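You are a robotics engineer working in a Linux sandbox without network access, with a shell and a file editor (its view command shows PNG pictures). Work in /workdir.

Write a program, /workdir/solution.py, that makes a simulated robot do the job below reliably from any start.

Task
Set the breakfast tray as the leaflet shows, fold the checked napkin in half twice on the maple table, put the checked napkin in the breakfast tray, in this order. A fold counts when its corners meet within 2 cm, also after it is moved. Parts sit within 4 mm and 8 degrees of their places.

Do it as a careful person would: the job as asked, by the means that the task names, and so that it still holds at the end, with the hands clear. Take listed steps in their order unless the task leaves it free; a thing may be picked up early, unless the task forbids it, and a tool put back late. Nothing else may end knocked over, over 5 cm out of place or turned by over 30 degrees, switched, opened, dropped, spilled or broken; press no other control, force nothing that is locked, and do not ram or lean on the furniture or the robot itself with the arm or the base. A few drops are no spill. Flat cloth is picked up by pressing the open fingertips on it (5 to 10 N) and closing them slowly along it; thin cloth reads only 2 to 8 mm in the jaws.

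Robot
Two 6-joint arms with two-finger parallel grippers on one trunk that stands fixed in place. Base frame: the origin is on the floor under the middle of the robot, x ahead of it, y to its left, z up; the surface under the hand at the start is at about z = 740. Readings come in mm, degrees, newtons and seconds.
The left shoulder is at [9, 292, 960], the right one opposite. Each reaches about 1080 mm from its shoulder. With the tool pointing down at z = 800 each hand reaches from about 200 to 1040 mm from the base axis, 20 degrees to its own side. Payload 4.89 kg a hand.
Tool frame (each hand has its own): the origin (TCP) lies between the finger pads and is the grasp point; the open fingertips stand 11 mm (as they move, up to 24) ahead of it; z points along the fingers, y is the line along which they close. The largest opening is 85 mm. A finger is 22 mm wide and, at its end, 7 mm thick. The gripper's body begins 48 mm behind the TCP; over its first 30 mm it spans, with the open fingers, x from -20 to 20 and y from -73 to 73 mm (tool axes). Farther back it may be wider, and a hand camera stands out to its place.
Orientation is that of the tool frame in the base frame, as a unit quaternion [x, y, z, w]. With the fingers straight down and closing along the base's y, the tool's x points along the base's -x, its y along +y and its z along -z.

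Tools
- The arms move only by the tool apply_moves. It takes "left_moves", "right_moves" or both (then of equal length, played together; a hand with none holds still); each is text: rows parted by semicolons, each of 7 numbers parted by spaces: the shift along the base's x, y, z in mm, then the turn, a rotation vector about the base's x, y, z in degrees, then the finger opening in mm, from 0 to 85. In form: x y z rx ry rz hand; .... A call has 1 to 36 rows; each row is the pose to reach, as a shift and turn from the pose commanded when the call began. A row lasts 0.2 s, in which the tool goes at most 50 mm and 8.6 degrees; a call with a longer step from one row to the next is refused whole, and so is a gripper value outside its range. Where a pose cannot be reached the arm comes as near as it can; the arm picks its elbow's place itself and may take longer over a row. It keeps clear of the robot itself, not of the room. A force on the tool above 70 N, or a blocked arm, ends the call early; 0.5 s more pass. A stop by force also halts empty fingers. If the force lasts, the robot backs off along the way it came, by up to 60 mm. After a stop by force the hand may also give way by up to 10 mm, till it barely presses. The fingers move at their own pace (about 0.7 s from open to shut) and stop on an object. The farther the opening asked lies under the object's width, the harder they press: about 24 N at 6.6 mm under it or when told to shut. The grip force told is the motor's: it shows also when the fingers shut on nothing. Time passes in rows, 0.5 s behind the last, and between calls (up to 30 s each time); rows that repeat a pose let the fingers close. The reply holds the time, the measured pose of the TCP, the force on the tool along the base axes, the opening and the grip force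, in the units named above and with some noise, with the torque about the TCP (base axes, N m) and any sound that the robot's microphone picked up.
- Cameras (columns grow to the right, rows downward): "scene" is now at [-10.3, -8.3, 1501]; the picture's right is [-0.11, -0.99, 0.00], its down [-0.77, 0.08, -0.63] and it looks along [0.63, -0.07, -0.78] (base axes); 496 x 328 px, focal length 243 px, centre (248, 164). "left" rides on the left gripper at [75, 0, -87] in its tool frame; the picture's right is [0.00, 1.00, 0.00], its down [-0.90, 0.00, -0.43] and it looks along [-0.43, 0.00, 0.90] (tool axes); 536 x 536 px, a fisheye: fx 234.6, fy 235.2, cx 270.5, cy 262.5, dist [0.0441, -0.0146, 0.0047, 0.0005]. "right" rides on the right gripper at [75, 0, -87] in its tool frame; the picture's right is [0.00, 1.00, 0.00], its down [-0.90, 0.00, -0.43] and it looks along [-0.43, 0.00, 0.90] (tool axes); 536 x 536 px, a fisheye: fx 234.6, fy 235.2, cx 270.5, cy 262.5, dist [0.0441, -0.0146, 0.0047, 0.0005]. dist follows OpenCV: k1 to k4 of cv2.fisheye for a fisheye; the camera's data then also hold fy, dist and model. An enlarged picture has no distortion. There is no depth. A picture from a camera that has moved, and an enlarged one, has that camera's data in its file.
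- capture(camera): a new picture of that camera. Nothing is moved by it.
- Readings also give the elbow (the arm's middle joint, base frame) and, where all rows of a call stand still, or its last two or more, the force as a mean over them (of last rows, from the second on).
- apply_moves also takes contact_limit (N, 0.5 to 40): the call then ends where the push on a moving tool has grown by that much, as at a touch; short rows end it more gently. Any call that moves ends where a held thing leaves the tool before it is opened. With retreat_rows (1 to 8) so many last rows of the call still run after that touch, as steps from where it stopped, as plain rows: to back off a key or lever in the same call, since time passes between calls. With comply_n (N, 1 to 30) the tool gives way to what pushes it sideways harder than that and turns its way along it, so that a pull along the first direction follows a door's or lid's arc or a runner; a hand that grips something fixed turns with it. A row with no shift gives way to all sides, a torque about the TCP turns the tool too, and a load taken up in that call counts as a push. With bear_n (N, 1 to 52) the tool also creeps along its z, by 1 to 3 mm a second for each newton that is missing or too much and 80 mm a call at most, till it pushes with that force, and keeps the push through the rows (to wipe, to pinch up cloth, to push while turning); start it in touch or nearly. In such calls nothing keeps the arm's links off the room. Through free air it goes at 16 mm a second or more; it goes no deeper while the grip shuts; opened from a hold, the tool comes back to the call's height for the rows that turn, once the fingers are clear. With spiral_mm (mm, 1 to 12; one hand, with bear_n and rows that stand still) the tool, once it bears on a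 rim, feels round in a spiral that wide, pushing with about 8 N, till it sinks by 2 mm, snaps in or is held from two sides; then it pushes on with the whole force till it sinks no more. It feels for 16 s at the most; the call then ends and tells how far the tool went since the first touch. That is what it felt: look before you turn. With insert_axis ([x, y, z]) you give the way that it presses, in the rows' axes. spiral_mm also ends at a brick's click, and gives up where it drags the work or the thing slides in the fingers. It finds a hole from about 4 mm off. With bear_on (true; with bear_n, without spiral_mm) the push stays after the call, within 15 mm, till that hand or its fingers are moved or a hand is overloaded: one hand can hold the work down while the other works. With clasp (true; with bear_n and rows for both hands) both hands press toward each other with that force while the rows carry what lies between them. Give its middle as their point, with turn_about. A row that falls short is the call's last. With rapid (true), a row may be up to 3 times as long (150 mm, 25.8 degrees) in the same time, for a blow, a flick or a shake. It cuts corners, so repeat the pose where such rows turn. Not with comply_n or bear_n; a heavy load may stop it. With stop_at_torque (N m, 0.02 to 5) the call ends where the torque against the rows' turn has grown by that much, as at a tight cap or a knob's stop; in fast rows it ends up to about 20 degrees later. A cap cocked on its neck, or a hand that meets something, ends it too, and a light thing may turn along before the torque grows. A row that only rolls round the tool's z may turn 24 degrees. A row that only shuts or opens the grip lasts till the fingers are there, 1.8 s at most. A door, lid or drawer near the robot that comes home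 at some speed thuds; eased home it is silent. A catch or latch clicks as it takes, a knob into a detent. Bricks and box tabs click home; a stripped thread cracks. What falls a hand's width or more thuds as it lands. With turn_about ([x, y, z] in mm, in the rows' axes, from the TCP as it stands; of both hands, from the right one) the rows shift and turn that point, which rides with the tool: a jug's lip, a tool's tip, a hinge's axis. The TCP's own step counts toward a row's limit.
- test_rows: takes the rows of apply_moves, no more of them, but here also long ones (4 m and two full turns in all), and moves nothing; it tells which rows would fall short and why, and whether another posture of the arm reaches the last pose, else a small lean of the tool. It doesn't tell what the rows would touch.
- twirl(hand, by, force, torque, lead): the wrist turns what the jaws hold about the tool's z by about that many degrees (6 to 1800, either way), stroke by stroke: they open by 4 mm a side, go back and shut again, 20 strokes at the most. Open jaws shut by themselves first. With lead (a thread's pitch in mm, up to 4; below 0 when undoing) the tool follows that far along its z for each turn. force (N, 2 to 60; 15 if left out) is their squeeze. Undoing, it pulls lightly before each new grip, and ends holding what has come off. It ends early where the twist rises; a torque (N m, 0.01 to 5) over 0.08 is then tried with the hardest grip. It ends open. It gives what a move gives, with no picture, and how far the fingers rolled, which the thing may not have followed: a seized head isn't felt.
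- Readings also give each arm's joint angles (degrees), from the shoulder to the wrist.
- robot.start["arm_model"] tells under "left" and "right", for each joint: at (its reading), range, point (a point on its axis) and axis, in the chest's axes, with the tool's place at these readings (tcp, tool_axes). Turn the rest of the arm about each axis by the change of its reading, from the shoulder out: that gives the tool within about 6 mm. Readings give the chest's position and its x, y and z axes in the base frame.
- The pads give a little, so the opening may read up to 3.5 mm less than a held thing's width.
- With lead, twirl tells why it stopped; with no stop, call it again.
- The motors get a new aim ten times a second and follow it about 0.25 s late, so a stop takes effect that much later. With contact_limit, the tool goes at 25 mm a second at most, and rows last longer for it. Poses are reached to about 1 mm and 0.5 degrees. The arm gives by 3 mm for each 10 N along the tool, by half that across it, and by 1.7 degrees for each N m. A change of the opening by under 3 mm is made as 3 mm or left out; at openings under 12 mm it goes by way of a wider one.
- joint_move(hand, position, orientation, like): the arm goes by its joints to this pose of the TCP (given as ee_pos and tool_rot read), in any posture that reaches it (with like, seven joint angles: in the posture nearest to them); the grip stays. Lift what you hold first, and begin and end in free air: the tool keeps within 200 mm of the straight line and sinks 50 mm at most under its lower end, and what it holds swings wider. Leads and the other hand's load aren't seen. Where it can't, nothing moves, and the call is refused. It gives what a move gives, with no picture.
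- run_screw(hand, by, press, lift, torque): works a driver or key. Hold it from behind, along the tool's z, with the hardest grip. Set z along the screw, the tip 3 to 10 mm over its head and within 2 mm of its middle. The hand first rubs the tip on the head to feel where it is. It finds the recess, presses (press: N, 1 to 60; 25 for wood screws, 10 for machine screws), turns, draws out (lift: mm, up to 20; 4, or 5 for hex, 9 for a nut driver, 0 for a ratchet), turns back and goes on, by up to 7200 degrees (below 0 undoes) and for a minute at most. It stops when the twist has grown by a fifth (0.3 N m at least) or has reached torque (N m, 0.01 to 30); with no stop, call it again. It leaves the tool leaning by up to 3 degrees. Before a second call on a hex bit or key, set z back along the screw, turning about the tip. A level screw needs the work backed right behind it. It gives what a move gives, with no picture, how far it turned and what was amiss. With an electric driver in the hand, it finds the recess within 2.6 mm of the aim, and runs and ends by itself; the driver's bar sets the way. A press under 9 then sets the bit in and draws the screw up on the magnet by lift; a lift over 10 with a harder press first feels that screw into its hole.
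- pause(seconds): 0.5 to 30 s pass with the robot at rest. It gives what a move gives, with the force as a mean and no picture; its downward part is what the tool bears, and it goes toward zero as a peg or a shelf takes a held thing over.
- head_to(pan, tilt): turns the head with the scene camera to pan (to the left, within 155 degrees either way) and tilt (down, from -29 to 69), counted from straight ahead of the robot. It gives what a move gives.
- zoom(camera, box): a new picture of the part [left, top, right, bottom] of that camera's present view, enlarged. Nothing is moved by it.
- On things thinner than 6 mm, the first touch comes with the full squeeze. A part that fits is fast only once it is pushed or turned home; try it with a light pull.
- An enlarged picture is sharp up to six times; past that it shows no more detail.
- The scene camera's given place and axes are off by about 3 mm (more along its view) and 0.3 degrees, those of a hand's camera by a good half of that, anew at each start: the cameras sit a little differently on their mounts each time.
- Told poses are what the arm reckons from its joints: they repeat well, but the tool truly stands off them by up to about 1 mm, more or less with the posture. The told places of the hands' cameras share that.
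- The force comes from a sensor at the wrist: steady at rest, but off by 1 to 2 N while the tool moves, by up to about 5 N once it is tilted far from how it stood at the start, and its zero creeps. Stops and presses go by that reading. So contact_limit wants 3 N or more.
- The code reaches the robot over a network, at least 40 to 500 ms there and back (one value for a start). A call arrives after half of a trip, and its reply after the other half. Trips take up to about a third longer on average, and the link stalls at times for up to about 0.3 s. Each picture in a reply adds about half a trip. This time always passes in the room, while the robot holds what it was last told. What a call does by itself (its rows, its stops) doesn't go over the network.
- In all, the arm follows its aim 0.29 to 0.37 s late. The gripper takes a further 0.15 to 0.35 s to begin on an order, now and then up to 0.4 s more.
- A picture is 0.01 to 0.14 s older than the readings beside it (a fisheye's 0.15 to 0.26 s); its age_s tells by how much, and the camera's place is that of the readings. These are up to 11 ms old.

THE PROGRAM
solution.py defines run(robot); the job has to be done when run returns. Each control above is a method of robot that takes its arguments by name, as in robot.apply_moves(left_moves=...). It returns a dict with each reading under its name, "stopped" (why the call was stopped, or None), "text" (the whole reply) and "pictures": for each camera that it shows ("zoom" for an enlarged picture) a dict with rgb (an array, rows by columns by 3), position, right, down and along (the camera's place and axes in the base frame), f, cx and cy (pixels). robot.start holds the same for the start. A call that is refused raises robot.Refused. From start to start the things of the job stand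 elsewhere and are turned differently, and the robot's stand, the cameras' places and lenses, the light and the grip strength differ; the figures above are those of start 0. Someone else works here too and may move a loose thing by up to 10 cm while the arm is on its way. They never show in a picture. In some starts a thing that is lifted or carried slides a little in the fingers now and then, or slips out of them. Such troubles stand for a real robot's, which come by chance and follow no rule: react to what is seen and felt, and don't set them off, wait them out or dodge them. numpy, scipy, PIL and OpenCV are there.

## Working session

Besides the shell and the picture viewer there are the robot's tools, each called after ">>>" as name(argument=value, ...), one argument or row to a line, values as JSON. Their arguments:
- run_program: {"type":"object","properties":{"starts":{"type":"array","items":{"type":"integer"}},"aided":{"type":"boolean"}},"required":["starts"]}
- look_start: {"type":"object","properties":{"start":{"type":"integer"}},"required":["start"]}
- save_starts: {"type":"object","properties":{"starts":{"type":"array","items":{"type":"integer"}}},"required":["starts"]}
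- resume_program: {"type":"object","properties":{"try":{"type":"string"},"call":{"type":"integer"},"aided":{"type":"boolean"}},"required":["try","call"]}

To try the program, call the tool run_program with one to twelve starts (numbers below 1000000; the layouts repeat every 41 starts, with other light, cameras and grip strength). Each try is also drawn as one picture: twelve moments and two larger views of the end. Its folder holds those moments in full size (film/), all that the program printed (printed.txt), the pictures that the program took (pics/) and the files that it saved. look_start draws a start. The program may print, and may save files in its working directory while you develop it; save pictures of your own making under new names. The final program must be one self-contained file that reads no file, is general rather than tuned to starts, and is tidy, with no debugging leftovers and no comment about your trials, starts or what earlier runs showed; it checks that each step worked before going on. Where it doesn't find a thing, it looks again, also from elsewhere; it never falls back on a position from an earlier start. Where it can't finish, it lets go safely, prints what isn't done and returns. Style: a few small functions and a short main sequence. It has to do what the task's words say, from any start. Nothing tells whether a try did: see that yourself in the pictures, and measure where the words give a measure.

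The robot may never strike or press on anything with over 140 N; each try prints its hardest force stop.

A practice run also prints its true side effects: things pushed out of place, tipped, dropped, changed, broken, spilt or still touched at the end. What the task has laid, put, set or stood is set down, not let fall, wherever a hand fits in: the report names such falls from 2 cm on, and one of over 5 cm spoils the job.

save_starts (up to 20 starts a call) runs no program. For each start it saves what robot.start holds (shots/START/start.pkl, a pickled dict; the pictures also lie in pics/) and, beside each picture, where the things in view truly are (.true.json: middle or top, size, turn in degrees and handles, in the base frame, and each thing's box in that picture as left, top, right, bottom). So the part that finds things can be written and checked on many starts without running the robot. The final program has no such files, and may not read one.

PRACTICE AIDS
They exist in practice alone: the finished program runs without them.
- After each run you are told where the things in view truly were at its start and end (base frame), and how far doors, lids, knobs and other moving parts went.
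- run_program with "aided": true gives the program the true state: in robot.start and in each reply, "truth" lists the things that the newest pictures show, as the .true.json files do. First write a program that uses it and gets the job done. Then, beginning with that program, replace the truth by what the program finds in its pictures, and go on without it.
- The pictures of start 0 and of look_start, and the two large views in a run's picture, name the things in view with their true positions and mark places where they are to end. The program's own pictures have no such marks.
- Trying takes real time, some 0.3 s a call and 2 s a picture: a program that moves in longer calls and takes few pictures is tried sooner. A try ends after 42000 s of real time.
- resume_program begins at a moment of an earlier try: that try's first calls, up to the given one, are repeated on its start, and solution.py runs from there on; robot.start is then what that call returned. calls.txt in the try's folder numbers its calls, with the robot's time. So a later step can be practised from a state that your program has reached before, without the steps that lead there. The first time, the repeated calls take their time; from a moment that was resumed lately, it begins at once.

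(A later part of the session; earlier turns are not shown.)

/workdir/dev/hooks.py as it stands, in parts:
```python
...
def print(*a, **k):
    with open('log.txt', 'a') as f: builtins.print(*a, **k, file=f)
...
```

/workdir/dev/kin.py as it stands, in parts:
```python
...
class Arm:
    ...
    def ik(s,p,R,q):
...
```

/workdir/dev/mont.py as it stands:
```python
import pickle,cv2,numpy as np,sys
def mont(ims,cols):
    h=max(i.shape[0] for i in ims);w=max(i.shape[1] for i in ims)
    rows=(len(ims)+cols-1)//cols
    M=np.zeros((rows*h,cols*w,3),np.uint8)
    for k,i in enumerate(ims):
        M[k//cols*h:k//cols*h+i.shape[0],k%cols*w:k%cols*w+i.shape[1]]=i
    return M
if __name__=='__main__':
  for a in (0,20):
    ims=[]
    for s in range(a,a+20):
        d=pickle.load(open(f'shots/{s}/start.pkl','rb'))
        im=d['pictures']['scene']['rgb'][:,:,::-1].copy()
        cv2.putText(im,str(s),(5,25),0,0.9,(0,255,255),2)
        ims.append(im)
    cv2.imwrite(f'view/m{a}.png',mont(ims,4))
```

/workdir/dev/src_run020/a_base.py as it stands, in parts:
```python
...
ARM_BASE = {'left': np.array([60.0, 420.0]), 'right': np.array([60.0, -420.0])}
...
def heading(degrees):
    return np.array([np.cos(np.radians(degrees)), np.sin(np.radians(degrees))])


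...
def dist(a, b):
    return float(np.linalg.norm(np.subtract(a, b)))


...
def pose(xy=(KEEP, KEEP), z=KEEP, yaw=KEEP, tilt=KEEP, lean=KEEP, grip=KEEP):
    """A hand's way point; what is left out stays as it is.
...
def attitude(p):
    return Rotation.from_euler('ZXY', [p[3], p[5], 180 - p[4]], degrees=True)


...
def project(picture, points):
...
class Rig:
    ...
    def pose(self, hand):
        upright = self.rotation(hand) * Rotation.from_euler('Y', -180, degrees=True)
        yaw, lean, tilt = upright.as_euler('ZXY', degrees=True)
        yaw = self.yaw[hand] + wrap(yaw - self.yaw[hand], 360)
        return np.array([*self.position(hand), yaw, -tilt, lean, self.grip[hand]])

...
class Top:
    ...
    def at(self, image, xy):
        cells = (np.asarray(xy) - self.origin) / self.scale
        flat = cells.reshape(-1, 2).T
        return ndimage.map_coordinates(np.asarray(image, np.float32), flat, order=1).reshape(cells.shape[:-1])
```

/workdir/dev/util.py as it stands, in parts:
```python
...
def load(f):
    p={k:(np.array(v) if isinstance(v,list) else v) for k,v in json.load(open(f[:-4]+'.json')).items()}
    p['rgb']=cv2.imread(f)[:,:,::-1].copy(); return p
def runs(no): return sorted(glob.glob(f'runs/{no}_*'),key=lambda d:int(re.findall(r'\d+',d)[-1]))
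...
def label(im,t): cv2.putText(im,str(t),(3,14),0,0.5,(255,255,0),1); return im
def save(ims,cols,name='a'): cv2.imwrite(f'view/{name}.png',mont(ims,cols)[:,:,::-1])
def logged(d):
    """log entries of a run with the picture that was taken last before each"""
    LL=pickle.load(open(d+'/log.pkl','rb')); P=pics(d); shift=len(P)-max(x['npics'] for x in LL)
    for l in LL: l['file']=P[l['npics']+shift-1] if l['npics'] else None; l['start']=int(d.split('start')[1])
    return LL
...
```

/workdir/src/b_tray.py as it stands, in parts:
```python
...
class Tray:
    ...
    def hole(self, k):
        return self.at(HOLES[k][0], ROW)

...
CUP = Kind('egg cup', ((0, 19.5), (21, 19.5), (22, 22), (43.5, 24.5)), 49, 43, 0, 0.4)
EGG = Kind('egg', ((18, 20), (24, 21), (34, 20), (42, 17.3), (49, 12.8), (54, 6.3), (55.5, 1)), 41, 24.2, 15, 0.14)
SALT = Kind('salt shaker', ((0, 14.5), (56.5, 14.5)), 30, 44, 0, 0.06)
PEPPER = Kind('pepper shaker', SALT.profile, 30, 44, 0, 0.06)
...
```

```bash
cd /workdir; cat dev/fake.py dev/views.py dev/brief.py dev/t_scene.py; ls runs; ls runs/021*; python - <<'E'
import json
t=json.load(open('/workdir/shots/0/pics/000_scene.true.json')) if __import__('os').path.exists('/workdir/shots/0/pics/000_scene.true.json') else None
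print(json.dumps(t)[:5000])
E
ls shots/0 shots/0/pics
```

```text
"""kinematic stand-in to catch typos: python dev/fake.py START"""
import sys,pickle,json,os,numpy as np,importlib.util,tempfile
from scipy.spatial.transform import Rotation as Rot
sys.path.insert(0,'/workdir/dev'); from kin import Arm
class Fake:
    class Refused(Exception): pass
    def __init__(s,n):
        s.start=pickle.load(open(f'/workdir/shots/{n}/start.pkl','rb')); s.r=dict(s.start); s.r["stopped"]=None; s.r["right_ft_force"]=[0,0,0]
        s.start['truth']=json.load(open(f'/workdir/shots/{n}/pics/000_scene.true.json'))['things']
        s.arm={h:Arm(s.start['arm_model'][h],np.array([0,0,960.])) for h in ('left','right')}; s.q={h:s.arm[h].q0.copy() for h in s.arm}
        s.mount={h:(np.array(s.r[h+'_ee_pos']),Rot.from_quat(s.r[h+'_tool_rot'])) for h in s.arm}; s.scene=None
    def apply_moves(s,**k):
        r=dict(s.r)
        for h in s.arm:
            if h+'_moves' not in k: continue
            T=np.array([[float(v) for v in row.split()] for row in k[h+'_moves'].split(';')]); assert len(T)<=36
            p0,R0=np.array(r[h+'_ee_pos']),Rot.from_quat(r[h+'_tool_rot']); p,R=p0,R0; m=3 if k.get('rapid') else 1
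            for t in T:
                p1,R1=p0+t[:3],Rot.from_rotvec(t[3:6],degrees=True)*R0
                assert np.linalg.norm(p1-p)<=50*m and np.degrees((R1*R.inv()).magnitude())<=8.6*m and 0<=t[6]<=85,(t,k); p,R=p1,R1
                q,ok=s.arm[h].ik(p,R.as_matrix(),s.q[h])
                if ok: s.q[h]=q
                if not ok or (q<s.arm[h].lim[:,0]).any() or (q>s.arm[h].lim[:,1]).any(): print('UNREACHABLE',h,p.round(),ok,np.degrees(q).round())
            if 'contact_limit' in k and p[0]>340: p[2]=max(p[2],765)
            r[h+'_ee_pos'],r[h+'_tool_rot'],r[h+'_gripper_width']=list(p),list(R.as_quat()),t[6]+4
        r['time_s']=round(r['time_s']+len(T)*.2+.7,1); s.r=r; return r
    def pause(s,seconds): return s.r
    def head_to(s,**k): return s.r
    def test_rows(s,**k): return dict(text='')
    def pic(s,camera):
        p=dict(s.start['pictures'][camera])
        if s.scene and camera!='scene': p=s.scene(s,camera)
        elif camera!='scene': p=dict(s.start['pictures']['scene'])
        return p
    def capture(s,camera): return dict(s.r,pictures={camera:s.start['pictures'][camera]})
    def zoom(s,camera,box):
        assert box[0]<box[2] and box[1]<box[3],box
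        return dict(s.r,pictures={'zoom':s.pic(camera)})
def square(centre,yaw,size=(293,293),edge=332):
    """a drawn top view of a flat napkin"""
    n=1600; a=(np.arange(n)-n/2); X=700-a[:,None]+0*a; Y=-100-a[None,:]+0*a[:,None]; c,s_=np.cos(np.radians(yaw)),np.sin(np.radians(yaw))
    u=(X-centre[0])*c+(Y-centre[1])*s_+size[0]/2; v=-(X-centre[0])*s_+(Y-centre[1])*c+size[1]/2
    k=((np.cos((u-4.4)*2*np.pi/33.5)>0)*1+(np.cos((v-4.4)*2*np.pi/33.5)>0))/2
    col=np.array([185,170,150.])*(1-k[...,None])+np.array([175,125,45.])*k[...,None]
    im=np.where(((u>0)&(u<size[0])&(v>0)&(v<size[1]))[...,None],col,np.array([180,142,100.]))+np.random.randn(n,n,3)*2
    return dict(rgb=im.clip(0,255).astype(np.uint8),position=np.array([700,-100,100742.]),right=np.array([0,-1.,0]),down=np.array([-1.,0,0]),along=np.array([0,0,-1.]),f=1e5,cx=n/2,cy=n/2)
if __name__=='__main__':
    spec=importlib.util.spec_from_file_location('sol','/workdir/solution.py'); m=importlib.util.module_from_spec(spec); spec.loader.exec_module(m)
    os.chdir(tempfile.mkdtemp()); f=Fake(int(sys.argv[1])); tb=[t for t in f.start['truth'] if t['name']=='maple table'][0]['top']
    N=[t for t in f.start['truth'] if 'napkin' in t['name']][0]; e=tb[0]-390; y=max(tb[1]+45,-60); flat=square((e+190,y),0); strip=square((e+120,y),0,(146,293)); strip2=square((e+190,y),0,(293,146)); quad=square((e+120,y),3,(146,146)); heap=square(N['centre'],30,(120,120))
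    def scene(s,c):
        t=open('log.txt').read() if os.path.exists('log.txt') else ''; n=t.count('FOLD'); xy=np.array(s.r['right_ee_pos'][:2])
        if 'trail' in t: m.TRUTH['checked napkin']=dict(m.TRUTH['checked napkin'],centre=[e+130,y,741])
        if n>=2: return quad if t.count('check')<2 else square((e-10+73-34,-230),0,(146,146)) if xy[0]<600 else square(xy-(50,0),20,(146,146))
        if n==1: return strip2 if 'check' in t else strip
        return heap if xy[0]>680 else flat
    f.scene=scene
    N['own_corners']=[[e+45,y-70,741]]*4
    m.see_edge=lambda top,g: g; m.Spy.keep=lambda s,r,k=m.Spy.keep: m.TRUTH or k(s,r); m.run(f)
    print(open('log.txt').read()[:3000])
import sys; sys.path.insert(0,'dev')
from util import *
# usage: views.py RUNNO size cols tags(comma) [starts...]  : the top views of those stages, a row a start ('+' before the tags: no row breaks)
no,S,cols,tags=sys.argv[1],int(sys.argv[2]),int(sys.argv[3]),sys.argv[4]; only=sys.argv[5:]; ims=[]
for d in runs(no):
    s=d.split('start')[1]
    if only and s not in only or not os.path.exists(d+'/log.pkl'): continue
    row=[label(cv2.resize(cv2.imread(f"{d}/v{l['view']:02d}.png")[:,:,::-1],(S,S),interpolation=cv2.INTER_AREA),f"     {s} {l['tag']}") for l in pickle.load(open(d+'/log.pkl','rb')) if l['tag'] in tags.strip('+').split(',') and 'view' in l]
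    ims+=row+[np.zeros((S,S,3),np.uint8)]*(-len(row)%cols if tags[0]!='+' else 0)
save(ims,cols)
import sys,re; sys.path.insert(0,'dev')
from util import runs
for d in runs(sys.argv[1]):
    s=d.split('start')[1]
    if sys.argv[2:] and s not in sys.argv[2:]: continue
    t=open(d+'/log.txt').read(); print('==',s, 'real', re.findall(r'real (\d+)',t)[-1:])
    for l in t.strip().split('\n'):
        l=re.sub(r' call \d+| real \d+| top \d+| true \[\[.*?\]\]|np.float64','',l); l=re.sub(r'\[short:.*? \]','[short]',l); l=re.sub(r'\[STOP call (\d+): stopped in row \d+ (\(\w)[^)]*\)?: (.{12})[^\]]*\]',r'[STOP \1 \3]',l)
        if l.startswith('look'): l=re.sub(r'open (\S+) \[[^\]]*\]',r'\1',l)[5:]
        elif l.startswith('half'): l='  half'+re.sub(r'^half.*?\]','',l)
        else: l=re.sub(r' open \S+','',l); l=re.sub(r' \[\[.*?\]\]','',l)
        print(l.replace(', ',',').replace('.0,',',').replace('.0]',']')[:190])
import sys,time; sys.path.insert(0,'dev')
from util import *
exec(open('src/a_base.py').read()); exec(open('src/b_tray.py').read())
_peaks=peaks; S=[]
def peaks(top,score,centre,radius,least):
    f=_peaks(top,score,centre,radius,least*0.3); S[:]=[(x,float(top.at(score,x))) for x in f]; return [x for x,s in S if s>least]
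NAME={'egg cup':CUP,'boiled egg':EGG,'small salt shaker':SALT,'small pepper shaker':PEPPER}
for d in runs('009'):
    L=logged(d); P=[load(l['file']) for l in L if l['tag']=='survey']; T=L[0]['truth']; get=lambda n,key='centre':[t for t in T if t['name']==n and key in t]
    t0=time.process_time(); top=Top(P,(740,-150),700,755,3.0); tr=see_tray(top); sd=see_side_tray(top); fr=see_front(Top(P,(740,-150),700,740,3.0)); b=get('breakfast tray')[0]; g=get('grey side tray')
    print(L[0]['start'],'tray',tr and (tr.centre-b['centre'][:2],float(wrap(tr.yaw-b['yaw'],360))),'side',sd and g and sd.centre-g[0]['centre'][:2],'front',fr-get('maple table','top')[0]['top'][:2]+(390,0),round(time.process_time()-t0,1),end=' ')
    l=[l for l in L if l['tag']=='stock'][0]; p=load(l['file']); c=np.r_[np.mean([t['centre'][:2] for t in get('egg cup')],0),FLOOR]
    for n,k in NAME.items():
        f=see_parts(p,k,c,200,1.0 if k in (CUP,EGG) else 0.7); same=[t['centre'][:2] for t in (get(n) if k in (CUP,EGG) else get('small salt shaker')+get('small pepper shaker'))]
        good=[s for x,s in S if min(dist(x,q) for q in same)<10]; bad=[s for x,s in S if min(dist(x,q) for q in same)>=10]
        print(f'|{n[6:10]} {len(f)} e{max([min(dist(x[:2],t["centre"][:2]) for t in get(n)) for x in f]+[0]):.0f} {min(good+[9]):.2f}/{max(bad+[0]):.2f}',end='')
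    print()
003_start0
003_start1
003_start4
004_start0
005_start0
005_start11
005_start2
005_start3
005_start4
005_start9
006_start11
006_start13
006_start2
006_start20
006_start23
006_start29
006_start3
006_start4
006_start6
006_start9
007_start0
007_start1
007_start11
007_start13
007_start15
007_start17
007_start20
007_start3
007_start4
007_start6
007_start7
007_start9
008_start1
009_start1
009_start12
009_start17
009_start19
009_start23
009_start25
009_start28
009_start3
009_start30
009_start38
009_start6
009_start7
010_start10
010_start14
010_start15
010_start19
010_start2
010_start21
010_start24
010_start28
010_start31
010_start4
010_start5
010_start7
011_start2
012_start5
013_start5
014_start14
015_start14
016_start14
017_start0
017_start1
017_start12
017_start19
017_start2
017_start21
017_start24
017_start28
017_start3
017_start33
017_start7
017_start9
018_start21
019_start21
020_start21
021_start21
calls.txt
film
film.png
log.pkl
log.txt
pics
printed.txt
solution.py
v00.png
v01.png
v02.png
v03.png
v04.png
v05.png
v06.png
v07.png
{"time_s": 0.0, "things": [{"name": "breakfast tray", "centre": [704.0, -436.0, 751.0], "size": [250.0, 330.0, 22.0], "yaw": -14.0, "tilt": 0, "foot_top_z": [740.0, 762.0], "box": [287, 115, 371, 165]}, {"name": "egg cup", "centre": [717.0, 141.0, 766.0], "size": [49.0, 49.0, 44.0], "yaw": -87.0, "tilt": 0, "foot_top_z": [744.0, 788.0], "box": [184, 136, 197, 151]}, {"name": "boiled egg", "centre": [826.0, 148.0, 772.0], "size": [42.0, 40.0, 56.0], "yaw": -87.0, "tilt": 3, "foot_top_z": [743.0, 801.0], "box": [185, 120, 195, 131]}, {"name": "egg cup", "centre": [720.0, 61.0, 766.0], "size": [49.0, 49.0, 44.0], "yaw": -87.0, "tilt": 0, "foot_top_z": [744.0, 788.0], "box": [204, 134, 216, 149]}, {"name": "boiled egg", "centre": [830.0, 68.0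, 772.0], "size": [42.0, 40.0, 56.0], "yaw": -87.0, "tilt": 3, "foot_top_z": [743.0, 801.0], "box": [204, 118, 213, 129]}, {"name": "small salt shaker", "centre": [635.0, 58.0, 772.0], "size": [30.0, 30.0, 57.0], "yaw": -87.0, "tilt": 0, "foot_top_z": [744.0, 801.0], "box": [207, 149, 216, 163]}, {"name": "small pepper shaker", "centre": [632.0, 137.0, 772.0], "size": [30.0, 30.0, 57.0], "yaw": -87.0, "tilt": 0, "foot_top_z": [744.0, 801.0], "box": [186, 151, 196, 166]}, {"name": "checked napkin", "centre": [800.0, -199.0, 763.0], "corners": [[756.0, -267.0, 741.0], [856.0, -261.0, 741.0], [850.0, -143.0, 749.0], [730.0, -129.0, 750.0]], "top_z": 806.0, "own_corners": [[850.0, -143.0, 749.0], [838.0, -255.0, 741.0], [856.0, -261.0, 741.0], [728.0, -199.0, 741.0]], "lies_open": 0.2, "box": [252, 113, 285, 140]}, {"name": "maple table", "top": [722.0, -90.0, 740.0], "size": [1280.0, 780.0], "yaw": -90.0}, {"name": "breakfast tray", "top": [694.0, -474.0, 745.0], "size": [236.0, 238.0], "yaw": -14.0}, {"name": "grey side tray", "centre": [737.0, 142.0, 749.0], "size": [280.0, 330.0, 18.0], "yaw": -87.0, "tilt": 0, "foot_top_z": [740.0, 758.0], "box": [155, 115, 228, 179]}]}
shots/0:
pics
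start.pkl

shots/0/pics:
000_left.json
000_left.png
000_left.true.json
000_right.json
000_right.png
000_right.true.json
000_scene.json
000_scene.png
000_scene.true.json
```

View /workdir/start0/pics/000_scene.png

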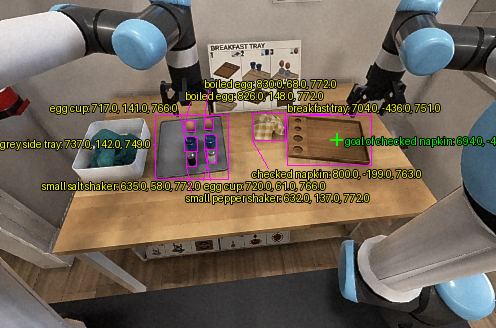

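```bash
cd /workdir; cat dev/t_leaf.py; python dev/t_sv3.py 2>&1 | cut -c1-230
```

```text
import sys; sys.path.insert(0,'dev')
from util import *
exec(open('src/a_base.py').read())
def ray(p,uv):
    d=np.array(p['along'])+np.array(p['right'])*(uv[0]-p['cx'])/p['f']+np.array(p['down'])*(uv[1]-p['cy'])/p['f']; return np.array(p['position']),d
ims=[]
for s in range(40):
    st=pickle.load(open(f'shots/{s}/start.pkl','rb')); p=st['pictures']['scene']; T=json.load(open(f'shots/{s}/pics/000_scene.true.json'))['things']
    tb=[t for t in T if t['name']=='maple table'][0]['top']; tr=[t for t in T if t['name']=='breakfast tray' and 'centre' in t][0]
    top=Top([p],(tb[0]+150,tb[1]-50),450,740,3); m=morph((top.yellow<-0.17)&(top.light>-0.15),cv2.MORPH_CLOSE,3); m[:int((450+20)/3)]=0
    m=largest(morph(m,cv2.MORPH_OPEN,2)); W=top.world(np.argwhere(m)); x0=np.percentile(W[:,0],0.3); low=W[W[:,0]<x0+30]
    X=heading(tr['yaw']); H=[np.array(tr['centre'][:2])+122*perp(X)+u*X for u in (-88,-22,40,97)]
    d=[(np.array(h)-[x0,low[:,1].min()]).round() for h in H]; k=np.argmin([np.linalg.norm([min(q[0],0),min(q[1],0)]) for q in d])
    print(s,'leaf x',round(x0-tb[0]),'y',round(low[:,1].min()-tb[1]),round(low[:,1].max()-tb[1]),'nearest hole',k,d[k],'rmax',round(max(dist(h,ARM_BASE['right']) for h in H)),end=' | ' if s%2==0 else '\n')
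ims=[cv2.resize(cv2.imread(f)[:,:,::-1],None,fx=1.4,fy=1.4) for f in ('runs/004_start0/pics/026_left.png','runs/004_start0/pics/023_scene.png')]
ims[1]=np.pad(ims[1],((0,ims[0].shape[0]-ims[1].shape[0]),(0,ims[0].shape[1]-ims[1].shape[1]),(0,0))); save(ims,2)
1 [ 4. -5.] -0.5 | rough [ 4. -5.] -0.5 | filled (array([ 3., -3.]), 0.0) | side [] front [ -8. -16.] cloth [8. 2.] [0.83, 0.44, 0.83, 0.85, 0.72] 3.1
3 [ 4. -1.] 0.5 | rough [-2. -1.] -0.5 | filled (array([-6.,  0.]), -0.5) | side [] front [-10.  -8.] cloth [-2. -2.] [0.66, 0.49, 0.66, 0.74, 0.51] 3.2
6 [ 3. -3.] 0.0 | rough [ 0. -6.] -1.0 | filled (array([ 0., -6.]), -1.0) | side [] front [-10. -10.] cloth [-0. -5.] [0.75, 0.53, 0.75, 0.81, 0.64] 3.2
7 [  9. -19.] 0.0 | rough [  0. -13.] -1.0 | filled (array([  0., -12.]), -1.5) | side [] front [-12. -20.] cloth [  7. -14.] [0.62, 0.51, 0.62, 0.84, 0.62] 2.8
12 [ 0. -1.] 0.0 | rough [-3.  2.] 0.0 | filled (array([-3.,  0.]), 0.0) | side [] front [-10.  -4.] cloth [ 7. -0.] [0.76, 0.48, 0.76, 0.82, 0.66] 2.5
17 [ 7. -6.] -0.5 | rough [ 4. -3.] -0.5 | filled (array([ 6., -6.]), -0.5) | side [] front [ -8. -15.] cloth [22. -5.] [0.74, 0.5, 0.74, 0.86, 0.71] 3.8
19 [15. -6.] 0.5 | rough [12.  0.] 0.5 | filled (array([9., 3.]), 0.0) | side [] front [ -4. -12.] cloth [29. -2.] [0.74, 0.47, 0.74, 0.88, 0.68] 3.5
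23 [-1.  3.] -0.5 | rough [-7.  6.] 0.5 | filled (array([-6.,  6.]), 0.5) | side [] front [-18.   2.] cloth [16.  4.] [0.64, 0.52, 0.64, 0.78, 0.68] 3.2
25 [ 5. -3.] 0.0 | rough [ 2. -3.] 1.0 | filled (array([0., 0.]), 1.5) | side [] front [-14.  -7.] cloth [8. 7.] [0.67, 0.49, 0.67, 0.82, 0.55] 4.1
28 [-1.  3.] -0.5 | rough [-4.  6.] -0.5 | filled (array([-3.,  9.]), 0.0) | side [] front [-12.   3.] cloth [11.  5.] [0.81, 0.51, 0.81, 0.81, 0.73] 3.8
30 [0. 0.] 1.5 | rough [-3.  3.] 0.5 | filled (array([0., 3.]), 0.5) | side [] front [-12.  -3.] cloth [6. 4.] [0.78, 0.48, 0.78, 0.77, 0.68] 3.2
38 [ 18. -14.] -0.5 | rough [ 15. -11.] -0.5 | filled (array([ 18., -12.]), -0.5) | side [] front [  2. -20.] cloth [26. -5.] [0.67, 0.5, 0.67, 0.9, 0.57] 4.2
```

```bash
cd /workdir; cat > dev/t_leaf2.py <<'E'
import sys; sys.path.insert(0,'dev')
from util import *
exec(open('src/a_base.py').read())
ims=[]
for d in runs('009'):
    L=logged(d); P=[load(l['file']) for l in L if l['tag']=='survey']; T=L[0]['truth']; tb=[t for t in T if t['name']=='maple table'][0]['top']
    ys=tb[1]+np.arange(240,-240,-1.0); zs=np.arange(1010,740,-1.0); Y,Z=np.meshgrid(ys,zs); X=tb[0]+305+(Z-740)*0.27
    best=None; tot=0; w=0
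    for p in P:
        uv=project(p,np.dstack([X,Y,Z])).astype(np.float32); ok=(uv[...,0]>0)&(uv[...,1]>0)&(uv[...,0]<p['rgb'].shape[1]-1)&(uv[...,1]<p['rgb'].shape[0]-1)
        tot=tot+cv2.remap(p['rgb'],uv[...,0],uv[...,1],cv2.INTER_LINEAR)*ok[...,None].astype(float); w=w+ok
    ims.append(label((tot/np.maximum(w,1)[...,None]).astype(np.uint8),L[0]['start']))
save(ims,3)
E
python dev/t_leaf2.py
```

```text
(no output)
```

View /workdir/view/a.png

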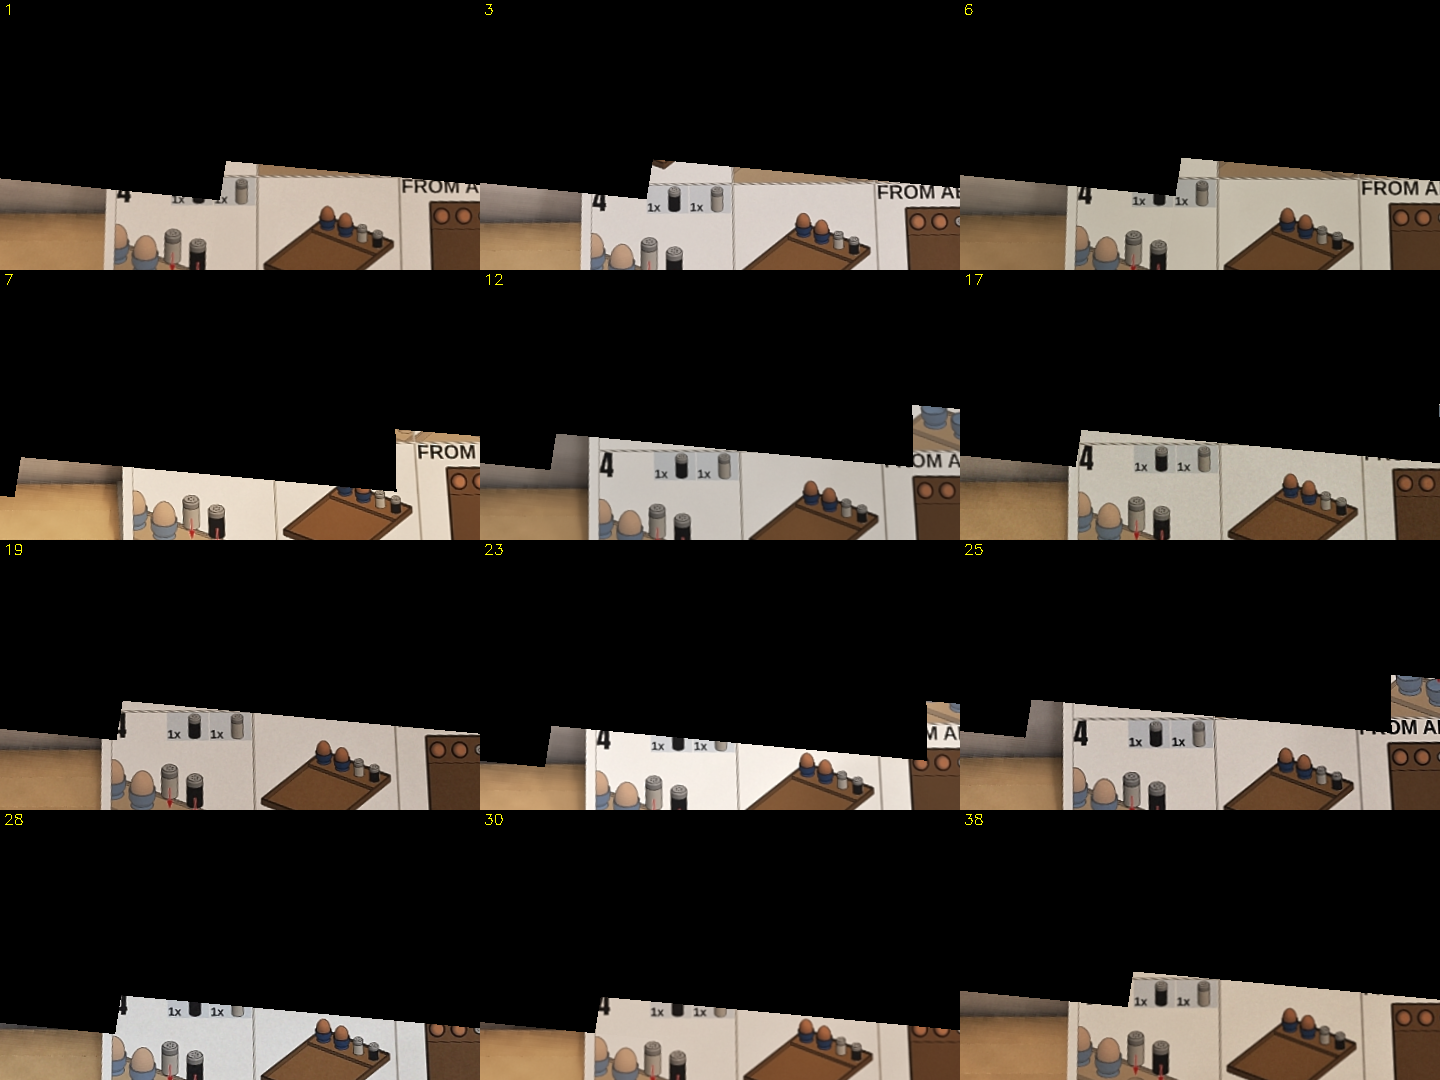

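```bash
cd /workdir; for d in runs/009_*; do echo "== $d"; grep -v MOVED $d/printed.txt | grep -E "^egg |^egg ahead|SPIRAL|LOST|CARRY|APPROACH|DOWN" | grep -v "^egg cu" | sed 's/np.float64//g' | cut -c1-260 | head -8; done | head -70
```

```text
== runs/009_start1
egg ahead 19 offset hole [-0.6 -1.5] offset salt [ 0.1 -1.5]
egg    t=78 tilt 19 see [-1.2 -1.2] 0.32 w 41.6 37.3
egg    t=104 tilt 29 see [ 0.2 -0.2] 0.31 w 41.6 36.9
== runs/009_start12
egg ahead 19 offset hole [ 0.2 -0.3] offset salt [ 0.8 -0.2]
egg    t=78 tilt 0 see [-0.3 -0.2] 0.33 w 41.6 31.4
egg    t=103 tilt 9 see [-0.3 -0.3] 0.31 w 41.6 31.3
== runs/009_start17
egg ahead 17 offset hole [-1.1 -1.2] offset salt [-0.7 -1.2]
egg    t=67 tilt 9 see [-0.3 -0.2] 0.33 w 41.2 43.6 held [ 1. -0. -1.] 3 41.2 | hole [ 1.  -0.2] 1.31 high 5.4 True [ 1. -0.  2.] seated 799.0 3 | result [ -0.    2.2 797. ] 7
egg    t=93 tilt 18 see [-1.2 -0.7] 0.33 w 41.5 43.5 held [ 0. -0. -0.] 4 41.2 | hole [-70.4 -21.1] 0.02 high 40.4 True [ 0. -1. -2.]
== runs/009_start19
egg ahead 19 offset hole [ 0.4 -1.3] offset salt [ 0.8 -1.3]
egg    t=75 tilt 10 see [-0.3 -0.7] 0.30 w 40.8 27.1
egg    t=99 tilt 18 see [-0.7 -0.8] 0.31 w 41.3 27.4
== runs/009_start23
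egg ahead 19 offset hole [-1.2 -1.7] offset salt [-0.5 -1.6]
egg    t=72 tilt 11 see [-0.8 -0.8] 0.28 w 40.8 24.1 held [ 1. -1. -1.] 2 40.0 | hole [-12.7 -57.8] 0.04 high 4.6 True [ 0. -0.  1.] seated 799.0 2 | result [  2.   1. 797.] 7
egg    t=101 tilt 19 see [0.3 0.8] 0.28 w 41.3 24.8 held [-1.  0. -1.] 3 41.3 | hole [ 3.2 -1.8] 0.60 high 36.0 True [-0.  0.  0.] seated 848.0 35 | result [ -2.2   4.8 795. ] 36
== runs/009_start25
egg ahead 19 offset hole [-1.1 -1. ] offset salt [-0.7 -1.1]
egg    t=60 tilt 2 see [-0.8  0.8] 0.32 w 41.5 40.3 held [-0.  0. -2.] 3 41.2 | hole [0.7 1.1] 1.46 high 3.5 True [-0.  0.  1.] seated 797.0 3 | result [3.00e-01 9.00e-01 7.97e+02] 7
egg    t=85 tilt 11 see [-0.3  0.2] 0.30 w 41.5 40.1 held [ 0.  1. -1.] 3 41.5 | hole [-24.  -76.2] 0.03 high 32.9 True [ 0.  0. -1.]
== runs/009_start28
egg ahead 19 offset hole [-0.7  0.2] offset salt [-0.1  0.2]
egg    t=102 tilt 16 see [-1.2 -1.7] 0.30 w 41.2 35.4
egg    t=136 tilt 25 see [-0.2 -1.2] 0.28 w 41.5 39.2
== runs/009_start3
egg ahead 14 offset salt [-0.8  0.6]
egg    t=91 tilt 16 see [-1.2 -0.7] 0.31 w 41.4 32.5
egg    t=123 tilt 26 see [-0.3 -0.2] 0.29 w 41.4 32.4
== runs/009_start30
egg ahead 17 offset hole [ 1.  -0.7] offset salt [ 1.6 -0.6]
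egg    t=86 tilt 21 see [-0.3  1.2] 0.29 w 41.2 29.4
egg    t=112 tilt 29 see [-0.3  0.7] 0.30 w 41.5 29.3
== runs/009_start38
egg ahead 17 offset hole [-0.1  2.3] offset salt [0.4 2.3]
egg    t=84 tilt 12 see [ 0.3 -1.7] 0.31 w 41.5 36.0
egg    t=113 tilt 23 see [ 0.8 -1.2] 0.30 w 41.5 32.5
== runs/009_start6
egg ahead 17 offset hole [ 2.3 -0.4] offset salt [ 2.8 -0.4]
egg    t=85 tilt 21 see [-2.2 -0.3] 0.30 w 41.4 40.7
egg    t=113 tilt 32 see [-2.2 -0.3] 0.30 w 41.4 41.3
== runs/009_start7
egg ahead 14 offset hole [2. 0.] offset salt [2.9 0.1]
egg    t=81 tilt 8 see [-0.8  0.3] 0.31 w 40.3 21.8
egg    t=107 tilt 16 see [-1.8 -0.2] 0.30 w 41.1 28.8
```

```bash
cd /workdir; cat > dev/t_egg3.py <<'E'
import sys; sys.path.insert(0,'dev')
from util import *
exec(open('src/a_base.py').read())
np.set_printoptions(suppress=True,linewidth=200,precision=1)
for d in runs('009'):
    L=logged(d); print('==',L[0]['start'])
    for i,l in enumerate(L):
        if l['tag']=='result' and l['kind']=='egg':
            xy=l['point'][:2]; out=[]
            g=[m for m in L[:i] if m['tag']=='gripped'][-1]; h=[m for m in L[:i] if m['tag']=='held'][-1]; s=L[i-1]
            def egg(m,at): 
                c=[t for t in m.get('truth',[]) if t['name']=='boiled egg' and dist(t['centre'][:2],at[:2])<40]; return c[0] if c else None
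            def rel(m):
                e=egg(m,m['pose']['right']); 
                return (attitude(m['pose']['right']).inv().apply(np.array(e['centre'])-(0,0,3.3)-m['pose']['right'][:3]).round().astype(int).tolist(),e['tilt']) if e else None
            cup=[t for t in l['truth'] if t['name']=='egg cup' and dist(t['centre'][:2],xy)<20]
            later=[(round(m['t']-l['t']),egg(m,xy)['tilt']) for m in L[i:] if egg(m,xy)]
            print(' tool tilt',round(g['pose']['right'][4]),'w',g['w']['right'],h['w']['right'],s['w']['right'],'grip',rel(g),'held',rel(h),'seat',rel(s),egg(s,xy) and cup and np.array(egg(s,xy)['centre'])-[*cup[0]['centre'][:2],797],'later',later[0::max(1,len(later)-1)], egg(l,xy) and cup and np.array(egg(l,xy)['centre'])-[*cup[0]['centre'][:2],797])
E
python dev/t_egg3.py
```

```text
== 1
 tool tilt 19 w 41.6 41.6 41.6 grip ([-1, 0, 19], 3) held ([-2, 0, 20], 3) seat ([-1, -1, 19], 3) [ 3. -1.  3.] later [(0, 11), (92, 11)] [-1.  2.  0.]
 tool tilt 29 w 41.6 41.6 41.6 grip ([0, 0, 19], 3) held ([0, 0, 19], 4) seat ([1, 1, 19], 4) [0. 0. 4.] later [(0, 11), (65, 11)] [2. 2. 0.]
== 3
 tool tilt 16 w 41.4 41.4 41.4 grip ([-1, 0, 15], 3) held ([-1, 0, 16], 3) seat ([-1, 0, 15], 3) [3. 1. 6.] later [(0, 11), (116, 11)] [-2. -1.  0.]
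 tool tilt 26 w 41.4 41.1 41.1 grip ([-1, 0, 14], 3) held ([0, 0, 15], 4) seat ([0, 0, 14], 4) [2. 1. 8.] later [(0, 9), (83, 9)] [-2.  1.  0.]
== 6
 tool tilt 21 w 41.4 41.4 41.4 grip ([-2, -1, 17], 3) held ([-2, -1, 17], 3) seat ([-1, -1, 17], 3) [2. 1. 5.] later [(0, 7), (97, 7)] [-1. -2.  0.]
 tool tilt 32 w 41.4 41.4 41.4 grip ([-2, -1, 17], 3) held ([-2, -1, 18], 4) seat ([-1, -1, 18], 4) [4. 2. 6.] later [(0, 36), (68, 36)] [-2. -2. -2.]
== 7
 tool tilt 9 w 40.3 40.3 40.3 grip ([-1, 0, 13], 4) held ([0, 0, 14], 4) seat ([-1, 0, 14], 4) [ 2. -1.  6.] later [(0, 13), (85, 13)] [-1.  2.  0.]
 tool tilt 16 w 41.1 41.1 41.1 grip ([-2, -1, 14], 3) held ([-2, 0, 14], 3) seat ([-2, -1, 14], 3) [ 4. -3.  7.] later [(0, 28), (59, 28)] [-2.  1. -2.]
== 12
 tool tilt 0 w 41.6 41.6 41.6 grip ([0, 0, 19], 3) held ([1, 0, 19], 4) seat ([1, 0, 19], 4) [0. 1. 0.] later [(0, 7), (86, 7)] [2. 2. 0.]
 tool tilt 10 w 41.6 41.6 41.6 grip ([-1, 0, 19], 3) held ([0, 1, 19], 3) seat ([0, 0, 19], 3) [1. 1. 0.] later [(0, 4), (60, 4)] [1. 1. 0.]
== 17
 tool tilt 9 w 41.2 41.2 40.8 grip ([-1, 0, 17], 3) held ([-1, 0, 18], 3) seat ([-1, 0, 17], 3) [2. 0. 2.] later [(0, 7), (76, 31)] [1. 2. 0.]
 tool tilt 18 w 41.5 41.2 39.6 grip ([-1, -1, 17], 3) held ([-1, 0, 17], 4) seat ([-2, 0, 5], 21) [ 1. -3. 49.] later [(0, 31), (50, 31)] [ 2.  2. -2.]
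== 19
 tool tilt 10 w 40.8 40.1 40.1 grip ([0, 0, 18], 2) held ([-1, -1, 18], 2) seat ([0, 0, 19], 2) [2. 0. 1.] later [(0, 8), (82, 8)] [-1.  2.  0.]
 tool tilt 18 w 41.3 41.3 41.3 grip ([-1, 1, 19], 3) held ([-2, 0, 20], 3) seat ([-3, 0, 19], 3) [ 4. -1.  3.] later [(0, 13), (57, 13)] [-2.  1.  0.]
== 23
 tool tilt 11 w 40.8 40.0 40.0 grip ([-2, 0, 19], 2) held ([-1, 0, 19], 2) seat ([-1, 0, 19], 2) [ 2. -1.  2.] later [(0, 7), (94, 36)] [2. 1. 0.]
 tool tilt 18 w 41.3 41.3 39.7 grip ([1, -1, 18], 3) held ([1, 0, 19], 3) seat ([-8, -1, 3], 35) [ 7. -7. 51.] later [(0, 36), (67, 36)] [ 2.  2. -2.]
== 25
 tool tilt 2 w 41.5 41.2 41.2 grip ([0, 0, 19], 3) held ([0, 0, 20], 3) seat ([0, -1, 19], 3) [1. 0. 0.] later [(0, 7), (84, 85)] [1. 2. 0.]
 tool tilt 11 w 41.5 41.5 41.2 grip ([0, 0, 20], 3) held ([-1, 1, 20], 3) seat ([0, 0, 14], 4) [-3. -5. 35.] later [(0, 85), (60, 85)] [  5.  25. -12.]
== 28
 tool tilt 16 w 41.2 40.3 40.3 grip ([-2, 1, 19], 3) held ([-2, 0, 19], 3) seat ([-2, 0, 19], 3) [3. 0. 2.] later [(0, 10), (117, 10)] [-3.  1.  0.]
 tool tilt 25 w 41.5 41.2 41.2 grip ([-1, 1, 18], 3) held ([0, 0, 18], 3) seat ([0, 0, 18], 3) [1. 0. 4.] later [(0, 5), (83, 5)] [1. 2. 0.]
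== 30
 tool tilt 21 w 41.2 40.3 40.3 grip ([0, -1, 16], 3) held ([0, 0, 16], 3) seat ([1, 0, 16], 3) [1. 0. 6.] later [(0, 10), (89, 10)] [-2.  2.  0.]
 tool tilt 29 w 41.5 41.2 41.2 grip ([0, -1, 16], 3) held ([1, 0, 17], 3) seat ([1, 0, 16], 3) [1. 0. 6.] later [(0, 8), (63, 8)] [3. 1. 0.]
== 38
 tool tilt 12 w 41.5 41.5 41.5 grip ([-1, 2, 16], 3) held ([-1, 1, 15], 3) seat ([-1, 1, 16], 3) [ 2. -2.  5.] later [(0, 7), (83, 7)] [-2.  1.  0.]
 tool tilt 23 w 41.5 41.5 41.5 grip ([0, 1, 17], 3) held ([0, 1, 17], 3) seat ([0, 1, 16], 3) [ 1. -2.  6.] later [(0, 16), (55, 16)] [ 3. -1.  0.]
```

```bash
cd /workdir; for d in runs/009_*; do grep -v MOVED $d/printed.txt | grep -E "SPIRAL|LOST|CARRY|APPROACH|DOWN" | sed 's/np.float64//g' | cut -c1-400 | head -8 | sed "s|^|${d#runs/009_} |"; done | head -30; cat > dev/t_sl.py <<'E'
import sys; sys.path.insert(0,'dev')
from util import *
exec(open('src/a_base.py').read()); exec(open('src/b_tray.py').read())
np.set_printoptions(suppress=True,linewidth=200,precision=1)
NAME={'egg cup':('egg cup',CUP),'egg':('boiled egg',EGG),'salt shaker':('small salt shaker',SALT),'pepper shaker':('small pepper shaker',PEPPER)}
for d in runs('009'):
    L=logged(d); out=''
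    for i,l in enumerate(L):
        if l['tag'] in('gripped','held','seated') and l['kind']!='egg':
            n,k=NAME[l['kind']]; c=[t for t in l['truth'] if t['name']==n and dist(t['centre'],l['pose']['right'][:3])<45]
            r=attitude(l['pose']['right']).inv().apply(np.array(c[0]['centre'])+(0,0,k.waist-k.height/2)-l['pose']['right'][:3]).round().astype(int).tolist() if c else None
            out+=(' | '+l['kind'][:4] if l['tag']=='gripped' else '')+(' ' if r and np.abs(r).max()<3 else f" {l['tag'][0]}{r}{c and c[0]['tilt']}").replace(', ',',')
    print(L[0]['start'],out)
R=[]
for s in range(40):
    T=json.load(open(f'shots/{s}/pics/000_scene.true.json'))['things']; tb=[t for t in T if t['name']=='maple table'][0]['top']; tr=[t for t in T if t['name']=='breakfast tray' and 'centre' in t][0]; t=Tray(np.array(tr['centre'][:2]),tr['yaw'])
    R.append([tr['yaw'],*[dist(t.hole(k),ARM_BASE['right']) for k in range(4)],*(t.hole(0)-tb[:2]),*(t.hole(3)-tb[:2])])
R=np.array(R); print(R.min(0),R.max(0),sep='\n'); print(np.sort(R[:,0]))
E
python dev/t_sl.py; python dev/t_leaf.py | head -8
```

```text
start17 egg cu t=52 tilt 0 see [ 0.2 -0.2] 0.81 w 48.0 26.3 CARRY stopped in row 7 (right hand): the held thing left the tool; the commanded pose is now the measured one held [  50.   91. -121.] 0 42.0 LOST[('egg cup', [727.0, 136.0, 766.0], 0), ('egg cup', [647.0, -343.0, 767.0], 0)]
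start23 egg cu t=27 tilt 0 see [0.3 0.8] 0.88 w 42.1 0.0 held [ 160.  540. -119.] 0 42.1 LOST[('egg cup', [770.0, 73.0, 766.0], 0), ('egg cup', [832.0, -27.0, 766.0], 0)]
start25 egg cu t=46 tilt 0 see [-1.3 -0.2] 0.90 w 42.5 0.0 held [  19.   64. -119.] 0 42.5 LOST[('egg cup', [699.0, 162.0, 766.0], 0), ('egg cup', [710.0, -540.0, 767.0], 0)]
1  | egg     | egg   h[1,0,-6]3 s[1,0,-7]1 | salt    | pepp   
3  | egg     | egg     | salt    | pepp   
6  | egg     | egg     | salt    | pepp   
7  | egg     | egg     | salt    | pepp   
12  | egg     | egg   h[-1,0,-4]0 s[-1,0,-4]0 | salt    | pepp   
17  | egg     | egg   hNone[] | salt  hNone[] | pepp   
19  | egg     | egg     | salt  h[0,0,4]0 s[0,0,5]0 | pepp   
23  | egg  gNone[] hNone[] | egg     | salt    | pepp   
25  | egg     | egg  gNone[] hNone[] | salt    | pepp  h[1,-1,3]0 
28  | egg     | egg     | salt    | pepp   
30  | egg     | egg     | salt    | pepp   
38  | egg     | egg     | salt gNone[] hNone[] | pepp   
[-176.   530.3  524.1  511.7  506.5 -189.  -580.  -163.7 -573.7]
[ 167.   918.9  915.7  916.9  921.5  256.8 -168.2  244.1 -198.4]
[-176. -147. -141. -119. -112. -107. -105.  -98.  -97.  -97.  -95.  -95.  -94.  -94.  -94.  -90.  -74.  -74.  -56.  -55.  -34.  -30.  -29.  -22.  -14.  -13.   -6.   28.   33.   74.   79.   80.   82.
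   82.   88.   89.   90.  100.  154.  167.]
0 leaf x 216 y -290 52 nearest hole 3 [-110.   39.] rmax 772 | 1 leaf x 219 y -305 40 nearest hole 3 [-102.  -16.] rmax 787
2 leaf x 222 y -311 55 nearest hole 3 [-228.  -53.] rmax 656 | 3 leaf x 207 y -296 52 nearest hole 0 [ 51. -71.] rmax 923
4 leaf x 219 y -296 49 nearest hole 3 [-194.  -68.] rmax 715 | 5 leaf x 207 y -323 34 nearest hole 0 [-105.   51.] rmax 780
6 leaf x 216 y -302 49 nearest hole 3 [-179.  -42.] rmax 704 | 7 leaf x 219 y -314 70 nearest hole 0 [-211. -235.] rmax 787
8 leaf x 210 y -314 58 nearest hole 3 [-374.   -3.] rmax 544 | 9 leaf x 216 y -245 40 nearest hole 0 [-77. -45.] rmax 802
10 leaf x 213 y -293 79 nearest hole 0 [-96. -13.] rmax 789 | 11 leaf x 201 y -287 61 nearest hole 3 [-287.  -62.] rmax 693
12 leaf x 207 y -302 52 nearest hole 3 [-66. -27.] rmax 804 | 13 leaf x 222 y -296 91 nearest hole 0 [-179.  -58.] rmax 786
14 leaf x 207 y -299 49 nearest hole 0 [-83.  68.] rmax 798 | 15 leaf x 216 y -302 55 nearest hole 3 [-80.   5.] rmax 850
```

```bash
cd /workdir; cat dev/kin.py | head -40; cat > dev/t_reach2.py <<'E'
import sys,pickle; sys.path.insert(0,'dev')
from util import *
from kin import Arm
exec(open('src/a_base.py').read())
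st=pickle.load(open('shots/0/start.pkl','rb')); A=Arm(st['arm_model']['right'],np.array([0,0,960.]))
for z in (790,814,850,907,950):
  out=[]
  for tilt in (-5,0,5,10):
    q=A.q0.copy(); best=0
    for d in range(600,1000,3):
        p=pose(ARM_BASE['right']+d*heading(8),z,8,tilt,0); q1,ok=A.ik(p[:3],attitude(p).as_matrix(),q)
        if ok: best=d; q=q1
    out.append(best)
  print(z,out)
E
python dev/t_reach2.py; python dev/t_egg.py 2>&1 | cut -c1-200 | head -30
```

```text
import numpy as np
from scipy.spatial.transform import Rotation as Rot
class Arm:
    def __init__(s,m,chest):
        k=[0,1,3,4,5,6]
        s.q0=np.radians(np.array(m['at'])[k]); s.lim=np.radians(np.array(m['range'])[k])
        s.pt=np.array(m['point'])[k]+chest; s.ax=np.array(m['axis'])[k]; s.ax/=np.linalg.norm(s.ax,axis=1)[:,None]
        s.tcp=np.array(m['tcp'])+chest; s.R0=Rot.from_matrix(np.array(m['tool_axes']).T).as_matrix()
    def fk(s,q):
        R=np.eye(3);t=np.zeros(3);P=[];A=[]
        for i in range(6):
            P.append(R@s.pt[i]+t);A.append(R@s.ax[i])
            Q=Rot.from_rotvec(s.ax[i]*(q[i]-s.q0[i])).as_matrix()
            t=t+R@(s.pt[i]-Q@s.pt[i]);R=R@Q
        return R@s.tcp+t,R@s.R0,np.array(P),np.array(A)
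    def ik(s,p,R,q):
        q=q.copy()
        for it in range(60):
            p1,R1,P,A=s.fk(q)
            e=np.r_[p-p1,300*Rot.from_matrix(R@R1.T).as_rotvec()]
            if np.linalg.norm(e)<0.3: return q,True
            J=np.r_[np.cross(A,p1-P).T,300*A.T]
            d=np.linalg.solve(J.T@J+100*np.eye(6),J.T@e)
            q+=d*min(1,0.4/np.abs(d).max())
        return q,False
def tool(yaw,tilt=0):
    return Rot.from_euler('ZY',[yaw,180-tilt],degrees=True).as_matrix()
790 [900, 921, 945, 966]
814 [897, 921, 942, 963]
850 [891, 915, 936, 960]
907 [879, 903, 927, 948]
950 [870, 891, 915, 939]
1 ring 19 [-0.9  4.8] 0.01 scene [2.  3.4] 0.13 | cup [-4.8  0.5  3.8] [-12.8   8.6] 15.4 true 11 0.12
1 ring 29 [-1.4  2.8] 0.02 scene [1.8 4.5] 0.13 | cup [-4.9 -0.2  0.7] [6.8 7.4] 10.0 true 11 0.02
3 ring 15 [-3.3  3.2] 0.03 scene [38.  6.] 0.92 | cup [-3.3 -3.3  6.7] [-20.8  -8.4] 22.4 true 11 0.26
3 ring 25 [-0.8  4.1] 0.02 scene [ 51.9 -60.6] 0.39 | cup [-3.4 -3.4  2.5] [-12.8   5. ] 13.8 true 9 0.15
6 ring 21 [-1.   4.6] 0.02 scene [-0.6  3.6] 0.13 | cup [-5.2 -2.1  4.2] [-7.6 -7.1] 10.4 true 7 0.09
6 ring 32 [-3.4  0.6] 0.02 scene [-2.7  2.5] 0.12 | cup [-5.9 -3.4  5.3] [-40.4 -23.4] 46.7 true 36 0.25
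7 ring 9 [-1.3  5.2] 0.02 scene [0.1 3. ] 0.14 | cup [-2.4  1.   2.7] [-2.2 15.1] 15.2 true 13 0.1
7 ring 16 [-3.   2.5] 0.02 scene [-0.2  3.1] 0.13 | cup [-2.3  0.5  3.6] [-24.6  26.9] 36.5 true 28 0.22
12 ring 0 [1.1 7.5] 0.04 scene [5.1 2.7] 0.07 | cup [-4.6 -2.5  5.2] [28.7 36.7] 46.6 true 7 0.38
12 ring 9 [-1.2  3.2] 0.01 scene [4.  4.1] 0.1 | cup [-3.7  0.4  4.5] [-2.3  3.2] 3.9 true 4 0.02
17 ring 9 [-2.2  4.9] 0.02 scene [39.9  2.5] 1.02 | cup [-2.  -1.3  1.5] [-3.   7.2] 7.8 true 7 0.05
17 ring 18 [-2.   2.9] 0.02 scene [-5.7  1.6] 0.22 | cup [-5.2 -1.6  2.2] [24.3 22.8] 33.4 true 31 0.09
19 ring 10 [-1.7  6.4] 0.08 scene [-8.4  2.4] 0.26 | cup [-4.2 -0.6  5.3] [-8.6  7.9] 11.7 true 8 0.08
19 ring 17 [-2.4  3.4] 0.05 scene [-4.5  2.4] 0.1 | cup [-4.8 -0.5  5.1] [-19.2  14.3] 24.0 true 13 0.32
23 ring 11 [-0.7  4.7] 0.11 scene [ 37.5 -57.5] 0.43 | cup [-4.3  4.1  6.3] [1.6 7.1] 7.3 true 7 0.11
23 ring 18 [-2.4  1.4] 0.01 scene [1.5 3.1] 0.05 | cup [-17.1  14.9  18.4] [24.6  0.2] 24.6 true 36 0.47
25 ring 2 [1.3 7.1] 0.13 scene [0.1 2.7] 0.15 | cup [-3.2 -1.2  7.9] [-1.3  2.1] 2.5 true 7 0.08
25 ring 11 [-1.3  3.7] 0.03 scene [-4.7  2.4] 0.14 | cup [-16.3 -35.9   8.1] [47.2 23.1] 52.5 true 85 0.47
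28 ring 16 [-3.3  3.2] 0.23 scene [0.2 2.4] 0.05 | cup [-5.1 -1.9  6.9] [-20.5   7.9] 22.0 true 10 0.3
28 ring 25 [-1.   4.2] 0.01 scene [1.5 3. ] 0.1 | cup [-8.3 -1.4  4.9] [-1.8  6.8] 7.0 true 5 0.08
30 ring 21 [-1.7  3.6] 0.02 scene [5.6 3.4] 0.12 | cup [-3.2  0.8  1.4] [-7.   8.6] 11.1 true 10 0.03
30 ring 29 [-1.9  2.3] 0.01 scene [2.5 3.5] 0.2 | cup [-29.5   5.   15.4] [47.8 -3.1] 47.9 true 8 0.22
38 ring 12 [-3.2  4.7] 0.2 scene [-5.5  1.3] 0.3 | cup [-2.6  0.7  3.5] [-6.3  9.8] 11.6 true 7 0.19
38 ring 23 [-0.   4.6] 0.04 scene [-5.9  2.2] 0.14 | cup [-4.9  2.2  0.9] [17.3 -7.9] 19.0 true 16 0.1
[ 0.2  0.  -0.  -0.  -0.  -0.  -0.  -0.  -0.   0.   0.   0.   0.   0.
 -0.  -0.  -0.  -0.  -0.2 -0.   0.   0.   0.2  0.   0.1 -0.1 -0.  -0.2
 -0.2 -0.2 -0.2  0.2 -0.1 -0.5 -0.   0.2]
```

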